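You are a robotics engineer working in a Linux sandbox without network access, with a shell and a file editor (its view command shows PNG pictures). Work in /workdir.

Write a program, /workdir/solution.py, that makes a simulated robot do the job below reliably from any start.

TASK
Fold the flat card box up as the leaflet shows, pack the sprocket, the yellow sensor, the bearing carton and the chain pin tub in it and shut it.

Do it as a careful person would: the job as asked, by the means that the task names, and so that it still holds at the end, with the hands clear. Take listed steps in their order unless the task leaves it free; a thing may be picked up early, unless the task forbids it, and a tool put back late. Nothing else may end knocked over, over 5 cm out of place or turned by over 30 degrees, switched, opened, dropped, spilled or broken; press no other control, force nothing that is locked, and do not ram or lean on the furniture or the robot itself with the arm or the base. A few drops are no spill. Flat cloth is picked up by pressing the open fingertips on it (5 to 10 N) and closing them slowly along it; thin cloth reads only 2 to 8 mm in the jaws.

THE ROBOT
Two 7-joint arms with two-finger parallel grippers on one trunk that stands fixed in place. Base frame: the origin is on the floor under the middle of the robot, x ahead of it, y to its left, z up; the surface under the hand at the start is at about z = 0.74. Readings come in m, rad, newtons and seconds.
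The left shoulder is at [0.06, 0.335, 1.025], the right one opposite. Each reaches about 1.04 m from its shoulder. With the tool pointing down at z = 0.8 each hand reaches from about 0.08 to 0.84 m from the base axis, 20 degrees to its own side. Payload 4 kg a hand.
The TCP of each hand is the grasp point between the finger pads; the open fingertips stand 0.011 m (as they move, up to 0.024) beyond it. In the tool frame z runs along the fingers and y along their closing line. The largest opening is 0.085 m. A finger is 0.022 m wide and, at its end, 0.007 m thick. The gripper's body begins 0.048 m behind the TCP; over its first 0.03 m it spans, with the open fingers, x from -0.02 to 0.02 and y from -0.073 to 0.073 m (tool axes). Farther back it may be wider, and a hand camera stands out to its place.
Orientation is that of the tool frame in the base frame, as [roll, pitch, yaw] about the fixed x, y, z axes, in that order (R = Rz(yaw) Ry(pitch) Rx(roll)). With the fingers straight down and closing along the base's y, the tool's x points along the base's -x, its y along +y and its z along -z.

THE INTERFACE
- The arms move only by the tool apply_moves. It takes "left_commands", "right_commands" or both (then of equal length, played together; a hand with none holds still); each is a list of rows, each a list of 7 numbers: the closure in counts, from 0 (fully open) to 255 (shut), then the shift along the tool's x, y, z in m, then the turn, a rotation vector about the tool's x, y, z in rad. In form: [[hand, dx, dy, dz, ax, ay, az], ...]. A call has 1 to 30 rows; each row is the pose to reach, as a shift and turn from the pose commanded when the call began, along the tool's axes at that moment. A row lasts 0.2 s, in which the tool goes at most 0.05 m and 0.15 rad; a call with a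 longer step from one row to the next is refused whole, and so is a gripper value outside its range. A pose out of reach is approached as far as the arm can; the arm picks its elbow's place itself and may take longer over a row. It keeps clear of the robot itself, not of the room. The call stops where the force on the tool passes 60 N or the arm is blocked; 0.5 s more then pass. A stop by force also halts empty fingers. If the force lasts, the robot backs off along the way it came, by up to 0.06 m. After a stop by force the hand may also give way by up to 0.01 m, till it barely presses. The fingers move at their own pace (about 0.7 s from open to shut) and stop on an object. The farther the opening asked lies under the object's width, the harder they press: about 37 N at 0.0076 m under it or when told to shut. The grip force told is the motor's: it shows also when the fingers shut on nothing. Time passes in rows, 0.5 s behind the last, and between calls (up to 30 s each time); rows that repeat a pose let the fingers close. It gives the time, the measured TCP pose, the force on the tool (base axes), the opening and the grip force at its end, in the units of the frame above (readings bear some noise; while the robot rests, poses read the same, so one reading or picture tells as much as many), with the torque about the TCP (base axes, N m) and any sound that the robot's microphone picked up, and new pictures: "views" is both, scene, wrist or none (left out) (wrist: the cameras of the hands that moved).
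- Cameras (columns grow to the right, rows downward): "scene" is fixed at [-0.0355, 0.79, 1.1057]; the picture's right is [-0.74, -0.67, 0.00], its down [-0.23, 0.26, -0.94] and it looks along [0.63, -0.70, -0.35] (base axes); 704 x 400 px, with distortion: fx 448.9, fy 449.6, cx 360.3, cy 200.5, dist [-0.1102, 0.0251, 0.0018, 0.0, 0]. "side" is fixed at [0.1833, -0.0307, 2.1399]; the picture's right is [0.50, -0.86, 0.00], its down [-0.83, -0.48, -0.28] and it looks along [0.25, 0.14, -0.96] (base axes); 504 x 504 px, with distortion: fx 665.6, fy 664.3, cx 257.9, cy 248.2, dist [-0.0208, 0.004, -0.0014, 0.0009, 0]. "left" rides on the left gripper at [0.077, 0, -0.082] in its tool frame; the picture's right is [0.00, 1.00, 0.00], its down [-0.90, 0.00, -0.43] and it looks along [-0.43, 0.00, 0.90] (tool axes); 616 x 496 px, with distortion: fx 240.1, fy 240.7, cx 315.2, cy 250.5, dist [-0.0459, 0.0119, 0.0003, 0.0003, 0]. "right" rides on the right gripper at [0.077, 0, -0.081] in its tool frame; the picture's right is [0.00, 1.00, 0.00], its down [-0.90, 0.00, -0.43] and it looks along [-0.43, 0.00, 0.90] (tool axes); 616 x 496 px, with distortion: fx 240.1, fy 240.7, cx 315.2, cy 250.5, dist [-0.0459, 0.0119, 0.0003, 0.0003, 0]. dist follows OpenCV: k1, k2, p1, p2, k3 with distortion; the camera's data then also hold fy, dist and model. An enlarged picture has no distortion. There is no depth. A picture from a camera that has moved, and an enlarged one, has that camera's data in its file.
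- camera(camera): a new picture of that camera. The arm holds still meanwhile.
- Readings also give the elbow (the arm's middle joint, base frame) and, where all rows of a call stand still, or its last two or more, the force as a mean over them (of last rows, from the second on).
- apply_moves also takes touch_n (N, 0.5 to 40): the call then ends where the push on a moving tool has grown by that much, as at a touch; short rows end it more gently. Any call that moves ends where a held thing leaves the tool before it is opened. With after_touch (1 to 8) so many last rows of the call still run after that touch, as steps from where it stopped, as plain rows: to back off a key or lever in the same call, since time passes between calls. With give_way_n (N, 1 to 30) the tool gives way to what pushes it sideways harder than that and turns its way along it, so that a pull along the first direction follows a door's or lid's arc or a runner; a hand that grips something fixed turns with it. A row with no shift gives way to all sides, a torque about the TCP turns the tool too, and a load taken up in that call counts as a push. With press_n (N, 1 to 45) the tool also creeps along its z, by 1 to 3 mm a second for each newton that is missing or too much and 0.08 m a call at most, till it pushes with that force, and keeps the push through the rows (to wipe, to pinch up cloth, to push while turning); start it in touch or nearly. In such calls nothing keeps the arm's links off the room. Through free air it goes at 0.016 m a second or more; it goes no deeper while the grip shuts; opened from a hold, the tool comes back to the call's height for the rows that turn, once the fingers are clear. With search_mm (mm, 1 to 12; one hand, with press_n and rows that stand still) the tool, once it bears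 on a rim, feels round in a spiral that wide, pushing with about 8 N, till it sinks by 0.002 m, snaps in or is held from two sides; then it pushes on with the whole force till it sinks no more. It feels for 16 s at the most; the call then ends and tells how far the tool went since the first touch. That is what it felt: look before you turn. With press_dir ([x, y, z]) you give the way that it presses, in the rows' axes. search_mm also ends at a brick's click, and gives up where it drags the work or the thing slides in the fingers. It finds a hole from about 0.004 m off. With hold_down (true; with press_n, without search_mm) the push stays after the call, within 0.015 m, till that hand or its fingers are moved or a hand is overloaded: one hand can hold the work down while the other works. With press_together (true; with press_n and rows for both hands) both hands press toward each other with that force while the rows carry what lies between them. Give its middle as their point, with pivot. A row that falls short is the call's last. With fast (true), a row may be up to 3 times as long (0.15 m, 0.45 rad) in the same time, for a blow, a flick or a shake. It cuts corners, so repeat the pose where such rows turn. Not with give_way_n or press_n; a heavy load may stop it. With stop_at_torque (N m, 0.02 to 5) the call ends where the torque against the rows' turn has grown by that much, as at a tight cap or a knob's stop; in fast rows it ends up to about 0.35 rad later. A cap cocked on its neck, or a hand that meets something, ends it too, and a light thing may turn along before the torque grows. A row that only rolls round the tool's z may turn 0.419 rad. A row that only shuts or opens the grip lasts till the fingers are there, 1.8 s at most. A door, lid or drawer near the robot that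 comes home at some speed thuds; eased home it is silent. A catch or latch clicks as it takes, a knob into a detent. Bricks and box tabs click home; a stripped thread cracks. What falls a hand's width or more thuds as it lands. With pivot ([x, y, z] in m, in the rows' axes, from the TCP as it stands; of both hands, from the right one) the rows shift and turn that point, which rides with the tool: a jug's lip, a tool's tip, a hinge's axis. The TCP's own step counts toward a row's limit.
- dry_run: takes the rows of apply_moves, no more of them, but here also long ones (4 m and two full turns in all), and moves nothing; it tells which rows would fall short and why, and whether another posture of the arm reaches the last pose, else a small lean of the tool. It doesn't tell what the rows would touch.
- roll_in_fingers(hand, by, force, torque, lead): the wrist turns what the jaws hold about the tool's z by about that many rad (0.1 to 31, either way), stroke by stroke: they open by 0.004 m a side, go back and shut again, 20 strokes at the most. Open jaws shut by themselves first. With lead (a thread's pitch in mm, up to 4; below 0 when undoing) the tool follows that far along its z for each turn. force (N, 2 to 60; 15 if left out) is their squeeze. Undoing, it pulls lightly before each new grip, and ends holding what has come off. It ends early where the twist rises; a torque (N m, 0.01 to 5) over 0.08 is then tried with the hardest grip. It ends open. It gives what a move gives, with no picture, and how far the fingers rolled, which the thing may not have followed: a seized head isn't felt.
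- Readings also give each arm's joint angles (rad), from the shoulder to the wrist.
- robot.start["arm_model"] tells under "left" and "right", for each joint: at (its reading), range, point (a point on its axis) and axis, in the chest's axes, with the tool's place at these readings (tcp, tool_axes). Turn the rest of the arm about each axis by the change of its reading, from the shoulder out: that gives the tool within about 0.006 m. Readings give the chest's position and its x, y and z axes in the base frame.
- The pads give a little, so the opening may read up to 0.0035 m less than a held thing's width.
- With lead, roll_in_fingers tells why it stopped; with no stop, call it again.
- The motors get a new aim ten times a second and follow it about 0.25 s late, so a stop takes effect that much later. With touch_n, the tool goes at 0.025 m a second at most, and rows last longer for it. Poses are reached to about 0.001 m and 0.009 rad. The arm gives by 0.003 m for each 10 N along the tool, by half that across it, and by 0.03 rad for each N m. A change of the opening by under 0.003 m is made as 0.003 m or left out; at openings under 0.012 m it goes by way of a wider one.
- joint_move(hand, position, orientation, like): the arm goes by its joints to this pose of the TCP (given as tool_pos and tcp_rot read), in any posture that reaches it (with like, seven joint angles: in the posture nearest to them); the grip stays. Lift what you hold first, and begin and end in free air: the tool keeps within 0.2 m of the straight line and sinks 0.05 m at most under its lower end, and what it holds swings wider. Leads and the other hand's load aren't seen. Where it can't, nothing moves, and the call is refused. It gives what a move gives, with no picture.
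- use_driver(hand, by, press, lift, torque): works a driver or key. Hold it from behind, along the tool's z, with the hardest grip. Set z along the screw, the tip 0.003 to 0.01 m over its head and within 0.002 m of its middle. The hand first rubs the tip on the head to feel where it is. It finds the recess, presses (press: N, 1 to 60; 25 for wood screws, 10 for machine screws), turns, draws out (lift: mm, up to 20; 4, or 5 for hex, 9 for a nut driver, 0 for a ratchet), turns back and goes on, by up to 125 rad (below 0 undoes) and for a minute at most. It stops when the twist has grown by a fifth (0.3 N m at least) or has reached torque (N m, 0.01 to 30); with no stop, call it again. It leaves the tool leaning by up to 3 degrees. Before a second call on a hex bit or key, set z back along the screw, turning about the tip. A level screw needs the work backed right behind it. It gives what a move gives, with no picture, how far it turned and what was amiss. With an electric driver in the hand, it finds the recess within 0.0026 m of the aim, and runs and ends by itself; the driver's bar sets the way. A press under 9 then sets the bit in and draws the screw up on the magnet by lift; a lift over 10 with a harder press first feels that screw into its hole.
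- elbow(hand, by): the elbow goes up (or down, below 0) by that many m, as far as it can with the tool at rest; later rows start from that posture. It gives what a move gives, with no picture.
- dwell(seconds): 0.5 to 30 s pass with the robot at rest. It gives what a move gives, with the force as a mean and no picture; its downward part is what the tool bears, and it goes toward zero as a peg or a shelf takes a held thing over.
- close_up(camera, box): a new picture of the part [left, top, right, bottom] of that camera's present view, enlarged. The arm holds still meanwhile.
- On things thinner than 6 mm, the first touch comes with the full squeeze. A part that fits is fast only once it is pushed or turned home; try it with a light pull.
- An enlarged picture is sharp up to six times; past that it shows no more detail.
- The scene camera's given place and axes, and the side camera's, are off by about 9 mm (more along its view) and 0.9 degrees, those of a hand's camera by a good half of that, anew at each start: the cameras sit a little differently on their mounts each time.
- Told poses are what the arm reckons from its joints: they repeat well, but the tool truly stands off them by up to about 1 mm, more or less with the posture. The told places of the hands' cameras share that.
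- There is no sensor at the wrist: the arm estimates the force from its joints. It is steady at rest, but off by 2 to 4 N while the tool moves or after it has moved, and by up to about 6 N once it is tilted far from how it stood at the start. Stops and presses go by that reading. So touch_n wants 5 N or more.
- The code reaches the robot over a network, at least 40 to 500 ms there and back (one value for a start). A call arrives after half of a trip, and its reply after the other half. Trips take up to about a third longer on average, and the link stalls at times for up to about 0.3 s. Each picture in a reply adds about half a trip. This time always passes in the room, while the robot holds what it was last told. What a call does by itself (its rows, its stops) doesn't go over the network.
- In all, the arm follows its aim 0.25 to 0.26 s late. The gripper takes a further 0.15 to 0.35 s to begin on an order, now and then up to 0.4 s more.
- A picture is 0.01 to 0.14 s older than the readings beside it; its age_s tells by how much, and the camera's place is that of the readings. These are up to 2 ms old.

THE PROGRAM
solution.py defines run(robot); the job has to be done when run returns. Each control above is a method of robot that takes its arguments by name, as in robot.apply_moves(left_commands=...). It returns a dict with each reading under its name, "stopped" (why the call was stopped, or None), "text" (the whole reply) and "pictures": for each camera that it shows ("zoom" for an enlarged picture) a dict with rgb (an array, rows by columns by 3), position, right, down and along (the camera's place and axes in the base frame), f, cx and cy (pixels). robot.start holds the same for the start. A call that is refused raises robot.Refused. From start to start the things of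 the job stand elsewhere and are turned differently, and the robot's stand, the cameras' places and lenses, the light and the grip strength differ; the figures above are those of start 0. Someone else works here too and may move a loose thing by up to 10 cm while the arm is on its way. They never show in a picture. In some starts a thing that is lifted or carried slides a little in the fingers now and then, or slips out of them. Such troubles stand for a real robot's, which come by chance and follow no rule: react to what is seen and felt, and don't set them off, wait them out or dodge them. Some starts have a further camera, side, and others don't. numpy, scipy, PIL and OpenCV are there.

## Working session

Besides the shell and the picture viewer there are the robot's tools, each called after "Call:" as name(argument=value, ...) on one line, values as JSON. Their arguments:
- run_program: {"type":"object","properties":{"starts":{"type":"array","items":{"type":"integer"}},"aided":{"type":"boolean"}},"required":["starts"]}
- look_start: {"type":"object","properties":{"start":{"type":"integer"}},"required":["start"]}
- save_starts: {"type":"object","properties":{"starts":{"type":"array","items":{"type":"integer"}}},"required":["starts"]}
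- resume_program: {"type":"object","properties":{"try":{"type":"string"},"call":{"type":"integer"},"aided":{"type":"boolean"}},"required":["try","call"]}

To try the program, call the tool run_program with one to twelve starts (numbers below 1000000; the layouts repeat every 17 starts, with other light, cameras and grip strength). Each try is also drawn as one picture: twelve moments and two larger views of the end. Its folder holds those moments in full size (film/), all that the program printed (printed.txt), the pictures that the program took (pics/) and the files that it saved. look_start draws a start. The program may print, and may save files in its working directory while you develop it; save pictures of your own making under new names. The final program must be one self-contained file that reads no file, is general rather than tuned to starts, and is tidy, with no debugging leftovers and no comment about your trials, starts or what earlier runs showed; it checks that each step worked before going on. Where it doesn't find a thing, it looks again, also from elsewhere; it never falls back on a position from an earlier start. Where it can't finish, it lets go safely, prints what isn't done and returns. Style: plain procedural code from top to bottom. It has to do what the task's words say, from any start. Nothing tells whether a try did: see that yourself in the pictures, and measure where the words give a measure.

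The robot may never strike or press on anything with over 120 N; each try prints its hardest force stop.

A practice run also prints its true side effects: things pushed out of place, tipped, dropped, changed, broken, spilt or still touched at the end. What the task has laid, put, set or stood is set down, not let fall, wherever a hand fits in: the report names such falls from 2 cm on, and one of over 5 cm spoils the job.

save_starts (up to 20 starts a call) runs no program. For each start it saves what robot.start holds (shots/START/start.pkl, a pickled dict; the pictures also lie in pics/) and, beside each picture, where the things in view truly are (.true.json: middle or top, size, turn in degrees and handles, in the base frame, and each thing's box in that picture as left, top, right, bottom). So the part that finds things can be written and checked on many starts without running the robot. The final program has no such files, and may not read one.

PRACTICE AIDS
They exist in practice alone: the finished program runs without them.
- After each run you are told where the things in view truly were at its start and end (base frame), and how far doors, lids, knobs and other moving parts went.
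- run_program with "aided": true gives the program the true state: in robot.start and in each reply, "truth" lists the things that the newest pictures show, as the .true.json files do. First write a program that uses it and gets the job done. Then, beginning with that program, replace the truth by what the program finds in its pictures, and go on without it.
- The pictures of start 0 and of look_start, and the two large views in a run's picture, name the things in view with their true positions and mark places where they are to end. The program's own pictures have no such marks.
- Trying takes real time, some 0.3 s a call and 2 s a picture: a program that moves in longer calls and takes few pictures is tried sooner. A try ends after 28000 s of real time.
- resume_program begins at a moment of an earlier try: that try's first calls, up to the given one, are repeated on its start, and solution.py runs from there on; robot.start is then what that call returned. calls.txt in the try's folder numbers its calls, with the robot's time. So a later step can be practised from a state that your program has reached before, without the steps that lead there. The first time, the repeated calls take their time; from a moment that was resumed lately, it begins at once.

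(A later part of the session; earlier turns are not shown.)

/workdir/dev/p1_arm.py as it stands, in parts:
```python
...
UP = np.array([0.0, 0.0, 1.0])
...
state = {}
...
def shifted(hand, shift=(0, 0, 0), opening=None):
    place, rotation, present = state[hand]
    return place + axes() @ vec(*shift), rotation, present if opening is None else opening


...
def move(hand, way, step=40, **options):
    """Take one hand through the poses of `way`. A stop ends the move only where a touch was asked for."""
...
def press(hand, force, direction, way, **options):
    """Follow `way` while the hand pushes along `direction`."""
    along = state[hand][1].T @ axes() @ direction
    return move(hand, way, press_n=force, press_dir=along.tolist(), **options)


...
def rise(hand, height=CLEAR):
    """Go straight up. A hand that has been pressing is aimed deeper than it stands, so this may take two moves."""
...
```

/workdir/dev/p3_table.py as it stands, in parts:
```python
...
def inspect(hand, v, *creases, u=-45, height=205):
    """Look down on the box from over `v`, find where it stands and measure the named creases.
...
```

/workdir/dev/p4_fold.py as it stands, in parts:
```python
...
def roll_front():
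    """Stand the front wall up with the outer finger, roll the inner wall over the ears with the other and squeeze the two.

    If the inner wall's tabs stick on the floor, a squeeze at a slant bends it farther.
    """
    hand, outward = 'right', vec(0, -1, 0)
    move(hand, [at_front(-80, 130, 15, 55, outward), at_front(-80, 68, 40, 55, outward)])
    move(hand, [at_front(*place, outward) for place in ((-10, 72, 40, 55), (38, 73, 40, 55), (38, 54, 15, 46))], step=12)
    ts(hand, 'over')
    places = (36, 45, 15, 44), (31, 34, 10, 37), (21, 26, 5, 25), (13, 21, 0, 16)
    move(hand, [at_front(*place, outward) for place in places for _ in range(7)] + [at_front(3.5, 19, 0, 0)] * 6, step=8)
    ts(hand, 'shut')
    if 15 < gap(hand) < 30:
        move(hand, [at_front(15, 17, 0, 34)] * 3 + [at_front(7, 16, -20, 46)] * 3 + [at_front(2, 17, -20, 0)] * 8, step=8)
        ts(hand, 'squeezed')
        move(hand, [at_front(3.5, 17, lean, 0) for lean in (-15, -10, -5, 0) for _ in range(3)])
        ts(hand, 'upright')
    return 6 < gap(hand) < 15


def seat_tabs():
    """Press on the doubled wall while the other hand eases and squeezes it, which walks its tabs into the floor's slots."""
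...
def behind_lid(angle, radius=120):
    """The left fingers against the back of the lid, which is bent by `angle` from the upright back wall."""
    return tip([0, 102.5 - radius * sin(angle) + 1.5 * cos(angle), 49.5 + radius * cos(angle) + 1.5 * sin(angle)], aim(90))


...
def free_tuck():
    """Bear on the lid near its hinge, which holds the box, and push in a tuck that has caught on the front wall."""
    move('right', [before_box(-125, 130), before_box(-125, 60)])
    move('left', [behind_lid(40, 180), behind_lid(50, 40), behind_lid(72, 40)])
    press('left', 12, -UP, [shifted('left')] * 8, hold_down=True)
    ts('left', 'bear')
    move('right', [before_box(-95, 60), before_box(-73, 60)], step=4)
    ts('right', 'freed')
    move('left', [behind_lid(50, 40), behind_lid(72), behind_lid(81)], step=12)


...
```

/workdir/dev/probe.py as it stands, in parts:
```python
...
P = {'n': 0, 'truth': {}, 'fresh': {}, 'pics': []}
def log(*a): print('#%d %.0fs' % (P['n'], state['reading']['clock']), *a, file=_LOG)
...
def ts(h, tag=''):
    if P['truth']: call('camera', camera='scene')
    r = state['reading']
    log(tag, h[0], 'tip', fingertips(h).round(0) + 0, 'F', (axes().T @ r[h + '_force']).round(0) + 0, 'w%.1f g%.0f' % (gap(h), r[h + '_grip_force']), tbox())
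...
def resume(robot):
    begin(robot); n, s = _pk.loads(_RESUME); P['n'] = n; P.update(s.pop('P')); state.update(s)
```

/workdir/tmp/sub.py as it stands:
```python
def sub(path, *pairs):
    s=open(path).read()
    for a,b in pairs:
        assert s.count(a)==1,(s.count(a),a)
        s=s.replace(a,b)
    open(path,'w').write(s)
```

```bash
cd /workdir && python3 - <<'E'
import sys; sys.path.insert(0,'tmp')
from sub import sub
sub('dev/p4_fold.py',("""    move('left', [behind_lid(50, 40), behind_lid(72), behind_lid(81)], step=12)
""","""    press('left', 20, -UP, [shifted('left')] * 8)
    ts('left', 'borne')
    rise('left')
    move('left', [behind_lid(72)])
"""))
E
./mk 075_start145 437
```

```text
ok
```

Call:
resume_program(try="075_start145", call=437, aided=true)

```text
start 145: the program ran to its end; ended at 1137 s after 27 calls; force stops 0; side effects: none; picture: runs/087_start145/film.png
truly, at the start (base frame, m): flat card box middle [0.483, 0.163, 0.741], turned 24.0 degrees; sprocket middle [0.518, -0.147, 0.752], turned 112.0 degrees; flat card box inside top [0.482, 0.165, 0.743], turned 24.0 degrees; yellow sensor middle [0.571, -0.069, 0.75], turned -80.0 degrees; bearing carton middle [0.48, -0.268, 0.75], turned 56.0 degrees; chain pin tub middle [0.654, -0.276, 0.753], turned -14.0 degrees; flat card box right side middle [0.589, 0.21, 0.741], turned to 0.0 degrees (shut 90.0, open 0.0); flat card box front wall middle [0.529, 0.057, 0.741], turned to -0.0 degrees (shut 90.0, open 0.0); flat card box wall top middle [0.54, 0.032, 0.741], turned to -0.0 degrees (shut 90.0, open 0.0); flat card box right front ear middle [0.636, 0.102, 0.741], turned to -0.0 degrees (shut 90.0, open 0.0); flat card box back wall middle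 [0.436, 0.269, 0.741], turned to -0.0 degrees (shut 90.0, open 0.0); flat card box left side middle [0.377, 0.117, 0.741], turned to 0.0 degrees (shut 90.0, open 0.0); flat card box inner wall middle [0.551, 0.008, 0.741], turned to 0.0 degrees (shut 90.0, open 0.0); flat card box right back ear middle [0.542, 0.315, 0.741], turned to 0.0 degrees (shut 90.0, open 0.0); flat card box left front ear middle [0.424, 0.009, 0.741], turned to -0.0 degrees (shut 90.0, open 0.0); leaflet middle [0.801, 0.19, 0.873], turned -88.0 degrees
truly, at the end (base frame, m): flat card box middle [0.502, 0.145, 0.741], turned 0.0 degrees; flat card box inside top [0.502, 0.147, 0.743], turned 0.0 degrees; flat card box back wall middle [0.502, 0.238, 0.766], turned to 87.4 degrees (shut 90.0, open 0.0); flat card box right back ear middle [0.567, 0.233, 0.766], turned to 89.4 degrees (shut 90.0, open 0.0); flat card box wall top middle [0.502, 0.056, 0.79], turned to 88.6 degrees (shut 90.0, open 0.0); flat card box front wall middle [0.502, 0.053, 0.766], turned to 89.4 degrees (shut 90.0, open 0.0); flat card box lid middle [0.502, 0.152, 0.789], turned to 93.0 degrees (shut 90.0, open 0.0); flat card box left lid wing middle [0.415, 0.149, 0.77], turned to 89.6 degrees (shut 90.0, open 0.0); flat card box inner wall middle [0.502, 0.06, 0.766], turned to 90.5 degrees (shut 90.0, open 0.0); flat card box lid flap middle [0.502, 0.065, 0.769], turned to 86.6 degrees (shut 90.0, open 0.0); flat card box left side middle [0.41, 0.145, 0.766], turned to 89.3 degrees (shut 90.0, open 0.0); flat card box right lid wing middle [0.588, 0.149, 0.77], turned to 94.2 degrees (shut 90.0, open 0.0)
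truly, parts that move: flat card box right side turns from 90 (shut) to 0 (open) degrees: 0 at the start, 0 to 89.3 on the way, 89.3 at the end; flat card box front wall turns from 90 (shut) to 0 (open) degrees: -0 at the start, -0 to 89.4 on the way, 89.4 at the end; flat card box wall top turns from 90 (shut) to 0 (open) degrees: -0 at the start, -0 to 88.8 on the way, 88.6 at the end; flat card box right front ear turns from 90 (shut) to 0 (open) degrees: -0 at the start, -0 to -0 on the way, -0 at the end; flat card box back wall turns from 90 (shut) to 0 (open) degrees: -0 at the start, -0 to 87.4 on the way, 87.4 at the end; flat card box left side turns from 90 (shut) to 0 (open) degrees: 0 at the start, 0 to 89.3 on the way, 89.3 at the end; flat card box inner wall turns from 90 (shut) to 0 (open) degrees: 0 at the start, 0 to 90.5 on the way, 90.5 at the end; flat card box right back ear turns from 90 (shut) to 0 (open) degrees: 0 at the start, 0 to 89.4 on the way, 89.4 at the end
```

```bash
cd /workdir && ./lg
```

```text
== runs/087_start145
#439 1083s inspect r ok [502.3 136.7 -0.1] err[0 1] y0.1 true: FW=89.4 WT=88.8 IW=90.3 BW=86.1 lid=80.6 tuck=88.0 NS=89.1 NW=89.6 FS=89.1 FBE=89.3 FW=95.0
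#443 1094s bear l tip [1 65 59] F [-4 2 12] w0.0 g14 err[0 1] y0.1 true:
#445 1097s freed r tip [1 -75 58] F [1 -2 -3] w0.0 g19 err[0 1] y0.1 true: lid=81.8 tuck=105.0
#447 1100s borne l tip [1 64 56] F [-4 1 19] w0.0 g14 err[1 1] y0.1 true: lid=84.7 tuck=105.7 FW=94.3
#453 1108s down l tip [0 -17 50] F [0 -1 3] w0.0 g14 err[0 8] y0.1 true: BW=87.4 lid=93.0 tuck=86.7
#461 1131s inspect l ok [503.9 144.1 -0.3] err[-2 1] y0.3 true:
#462 1131s lid seen 92.0 l tip [49 -7 229] F [0 -1 0] w85.2 g0 err[-2 1] y0.3 true:
```

```bash
cd /workdir && cat > dev/r1.py <<'E'
def run(robot):
    resume(robot)
    P['truth'] = {'x': 1}
    ts('right', 'start')
    seat_tabs()
    state['angles'].update({'wall top': 90, 'inner wall': 90})
    inspect('right', -90, 'front wall')
    log(state['clicks'])
E
./mk 075_start145 195
```

```text
ok
```

Call:
resume_program(try="075_start145", call=195, aided=true)

```text
start 145: the program ran to its end; ended at 529 s after 18 calls; force stops 0; side effects: none; picture: runs/088_start145/film.png
truly, at the start (base frame, m): flat card box middle [0.483, 0.163, 0.741], turned 24.0 degrees; sprocket middle [0.518, -0.147, 0.752], turned 112.0 degrees; flat card box inside top [0.482, 0.165, 0.743], turned 24.0 degrees; yellow sensor middle [0.571, -0.069, 0.75], turned -80.0 degrees; bearing carton middle [0.48, -0.268, 0.75], turned 56.0 degrees; chain pin tub middle [0.654, -0.276, 0.753], turned -14.0 degrees; flat card box right side middle [0.589, 0.21, 0.741], turned to 0.0 degrees (shut 90.0, open 0.0); flat card box front wall middle [0.529, 0.057, 0.741], turned to -0.0 degrees (shut 90.0, open 0.0); flat card box wall top middle [0.54, 0.032, 0.741], turned to -0.0 degrees (shut 90.0, open 0.0); flat card box right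 front ear middle [0.636, 0.102, 0.741], turned to -0.0 degrees (shut 90.0, open 0.0); flat card box back wall middle [0.436, 0.269, 0.741], turned to -0.0 degrees (shut 90.0, open 0.0); flat card box left side middle [0.377, 0.117, 0.741], turned to 0.0 degrees (shut 90.0, open 0.0); flat card box inner wall middle [0.551, 0.008, 0.741], turned to 0.0 degrees (shut 90.0, open 0.0); flat card box right back ear middle [0.542, 0.315, 0.741], turned to 0.0 degrees (shut 90.0, open 0.0); flat card box left front ear middle [0.424, 0.009, 0.741], turned to -0.0 degrees (shut 90.0, open 0.0); leaflet middle [0.801, 0.19, 0.873], turned -88.0 degrees
truly, at the end (base frame, m): flat card box middle [0.49, 0.133, 0.742], turned 0.0 degrees; sprocket middle [0.518, -0.147, 0.752], turned 112.0 degrees; flat card box inside top [0.49, 0.134, 0.743], turned 0.0 degrees; yellow sensor middle [0.625, -0.164, 0.75], turned -66.0 degrees; bearing carton middle [0.48, -0.268, 0.75], turned 56.0 degrees; chain pin tub middle [0.654, -0.276, 0.753], turned -14.0 degrees; flat card box wall top middle [0.49, 0.044, 0.79], turned to 89.7 degrees (shut 90.0, open 0.0); flat card box left front ear middle [0.427, 0.044, 0.766], turned to 89.6 degrees (shut 90.0, open 0.0); flat card box inner wall middle [0.49, 0.048, 0.766], turned to 89.5 degrees (shut 90.0, open 0.0); flat card box front wall middle [0.49, 0.041, 0.766], turned to 89.4 degrees (shut 90.0, open 0.0); flat card box left side middle [0.398, 0.133, 0.766], turned to 89.3 degrees (shut 90.0, open 0.0); flat card box right front ear middle [0.553, 0.044, 0.766], turned to 89.6 degrees (shut 90.0, open 0.0); flat card box right side middle [0.582, 0.133, 0.766], turned to 89.3 degrees (shut 90.0, open 0.0); flat card box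 left back ear middle [0.425, 0.221, 0.766], turned to 89.2 degrees (shut 90.0, open 0.0); flat card box lid flap middle [0.491, 0.465, 0.742], turned to 0.0 degrees (shut 90.0, open 0.0); flat card box right back ear middle [0.555, 0.221, 0.766], turned to 89.9 degrees (shut 90.0, open 0.0)
truly, parts that move: flat card box right side turns from 90 (shut) to 0 (open) degrees: 0 at the start, 0 to 142.6 on the way, 89.3 at the end; flat card box front wall turns from 90 (shut) to 0 (open) degrees: -0 at the start, -0.1 to 90.7 on the way, 89.4 at the end; flat card box wall top turns from 90 (shut) to 0 (open) degrees: -0 at the start, -0.2 to 91.2 on the way, 89.7 at the end; flat card box right front ear turns from 90 (shut) to 0 (open) degrees: -0 at the start, -18.3 to 159.6 on the way, 89.6 at the end; flat card box back wall turns from 90 (shut) to 0 (open) degrees: -0 at the start, -1.8 to 0.4 on the way, -0.1 at the end; flat card box left side turns from 90 (shut) to 0 (open) degrees: 0 at the start, 0 to 146.4 on the way, 89.3 at the end; flat card box inner wall turns from 90 (shut) to 0 (open) degrees: 0 at the start, 0 to 126.3 on the way, 89.5 at the end; flat card box right back ear turns from 90 (shut) to 0 (open) degrees: 0 at the start, -18.3 to 157.1 on the way, 89.9 at the end
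```

```bash
cd /workdir && ./lg; ./mk 075_start139 206
```

```text
== runs/088_start145
#196 498s start r tip [15 -85 25] F [-1 2 7] w16.1 g21 err[2 -1] y0.1 true: FW=90.5 WT=38.1 IW=124.9 NS=86.9 NFE=89.9 NBE=89.3 FS=86.9 FFE=89.9 FBE=89.9
#203 513s says: heard: click, click
#205 514s seated l tip [-67 -87 52] F [-5 2 29] w0.0 g20 err[3 -1] y0.1 true: FW=89.5 WT=87.0 IW=93.5 NS=89.0 FS=89.0
#213 529s inspect r ok [490.3 131.7 0.2] FW~90.1 err[0 1] y-0.2 true: WT=89.7 IW=89.5
#213 529s 2
ok
```

Call:
resume_program(try="075_start139", call=206, aided=true)

```text
start 139: the program ran to its end; ended at 521 s after 24 calls; force stops 0; side effects: none; picture: runs/089_start139/film.png
truly, at the start (base frame, m): flat card box middle [0.399, 0.15, 0.741], turned -23.0 degrees; sprocket middle [0.647, -0.079, 0.752], turned 9.0 degrees; flat card box inside top [0.399, 0.151, 0.743], turned -23.0 degrees; yellow sensor middle [0.311, -0.225, 0.75], turned 96.0 degrees; bearing carton middle [0.417, -0.088, 0.75], turned 38.0 degrees; chain pin tub middle [0.419, -0.177, 0.753], turned 0.0 degrees; flat card box right back ear middle [0.55, 0.21, 0.741], turned to 0.0 degrees (shut 90.0, open 0.0); flat card box back wall middle [0.444, 0.256, 0.741], turned to -0.0 degrees (shut 90.0, open 0.0); flat card box right side middle [0.505, 0.104, 0.741], turned to 0.0 degrees (shut 90.0, open 0.0); flat card box right lid wing middle [0.586, 0.319, 0.741], turned to 0.0 degrees (shut 90.0, open 0.0); leaflet middle [0.769, 0.195, 0.873], turned -97.0 degrees; flat card box lid middle [0.487, 0.358, 0.741], turned to 0.0 degrees (shut 90.0, open 0.0); flat card box left back ear middle [0.337, 0.301, 0.741], turned to 0.0 degrees (shut 90.0, open 0.0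); flat card box right front ear middle [0.459, -0.004, 0.741], turned to -0.0 degrees (shut 90.0, open 0.0); flat card box left side middle [0.292, 0.195, 0.741], turned to 0.0 degrees (shut 90.0, open 0.0); flat card box front wall middle [0.353, 0.043, 0.741], turned to -0.0 degrees (shut 90.0, open 0.0)
truly, at the end (base frame, m): flat card box middle [0.488, 0.13, 0.742], turned -2.0 degrees; sprocket middle [0.643, -0.164, 0.752], turned 16.0 degrees; flat card box inside top [0.488, 0.132, 0.743], turned -2.0 degrees; yellow sensor middle [0.311, -0.225, 0.75], turned 96.0 degrees; bearing carton middle [0.524, -0.165, 0.75], turned 67.0 degrees; chain pin tub middle [0.419, -0.177, 0.753], turned 0.0 degrees; flat card box wall top middle [0.485, 0.042, 0.79], turned to 89.1 degrees (shut 90.0, open 0.0); flat card box left front ear middle [0.422, 0.044, 0.766], turned to 89.6 degrees (shut 90.0, open 0.0); flat card box inner wall middle [0.485, 0.046, 0.766], turned to 90.0 degrees (shut 90.0, open 0.0); flat card box front wall middle [0.485, 0.039, 0.766], turned to 89.4 degrees (shut 90.0, open 0.0); flat card box left side middle [0.396, 0.134, 0.766], turned to 89.2 degrees (shut 90.0, open 0.0); flat card box right front ear middle [0.547, 0.04, 0.766], turned to 89.6 degrees (shut 90.0, open 0.0); flat card box right side middle [0.58, 0.127, 0.766], turned to 89.2 degrees (shut 90.0, open 0.0); flat card box left back ear middle [0.426, 0.221, 0.766], turned to 88.8 degrees (shut 90.0, open 0.0); flat card box lid flap middle [0.5, 0.463, 0.742], turned to 0.0 degrees (shut 90.0, open 0.0); flat card box right back ear middle [0.556, 0.216, 0.766], turned to 89.6 degrees (shut 90.0, open 0.0)
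truly, parts that move: flat card box right back ear turns from 90 (shut) to 0 (open) degrees: 0 at the start, -14.3 to 157.5 on the way, 89.6 at the end; flat card box back wall turns from 90 (shut) to 0 (open) degrees: -0 at the start, -1.6 to 0.4 on the way, -0.1 at the end; flat card box right side turns from 90 (shut) to 0 (open) degrees: 0 at the start, 0 to 141.4 on the way, 89.2 at the end; flat card box right lid wing turns from 90 (shut) to 0 (open) degrees: 0 at the start, 0 to 0.2 on the way, 0.1 at the end; flat card box lid turns from 90 (shut) to 0 (open) degrees: 0 at the start, -0.4 to 0.6 on the way, -0.3 at the end; flat card box left back ear turns from 90 (shut) to 0 (open) degrees: 0 at the start, -27.9 to 156.2 on the way, 88.8 at the end; flat card box right front ear turns from 90 (shut) to 0 (open) degrees: -0 at the start, -14.4 to 159.2 on the way, 89.6 at the end; flat card box left side turns from 90 (shut) to 0 (open) degrees: 0 at the start, 0 to 146.7 on the way, 89.2 at the end
```

```bash
cd /workdir && ./lg
```

```text
== runs/089_start139
#207 485s start r tip [15 -85 23] F [0 3 5] w17.2 g12 err[-1 -1] y-0.4 true: FW=90.4 WT=37.6 IW=124.3 NS=86.9 NFE=89.9 NBE=88.9 FS=86.9 FFE=89.9 FBE=89.7
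#220 505s says: heard: click, click
#222 507s seated l tip [-68 -87 52] F [-3 6 31] w0.0 g16 err[1 -1] y-0.4 true: FW=89.5 WT=83.9 IW=96.6 NS=88.9 FS=88.9
#230 521s inspect r ok [489.1 130 -1.9] FW~88.8 err[-1 0] y-0.1 true: WT=89.1 IW=90.0
#230 521s 2
```

```bash
cd /workdir && sed -i "s/if 15 < gap(hand) < 30:/if 16.5 < gap(hand) < 30:/; s/return 6 < gap(hand) < 15/return 6 < gap(hand) <= 16.5/" dev/p4_fold.py && grep -n "16.5" dev/p4_fold.py && cp -r dev bak/dev_090 && ./mk probe
```

```text
140:    if 16.5 < gap(hand) < 30:
145:    return 6 < gap(hand) <= 16.5
ok
```

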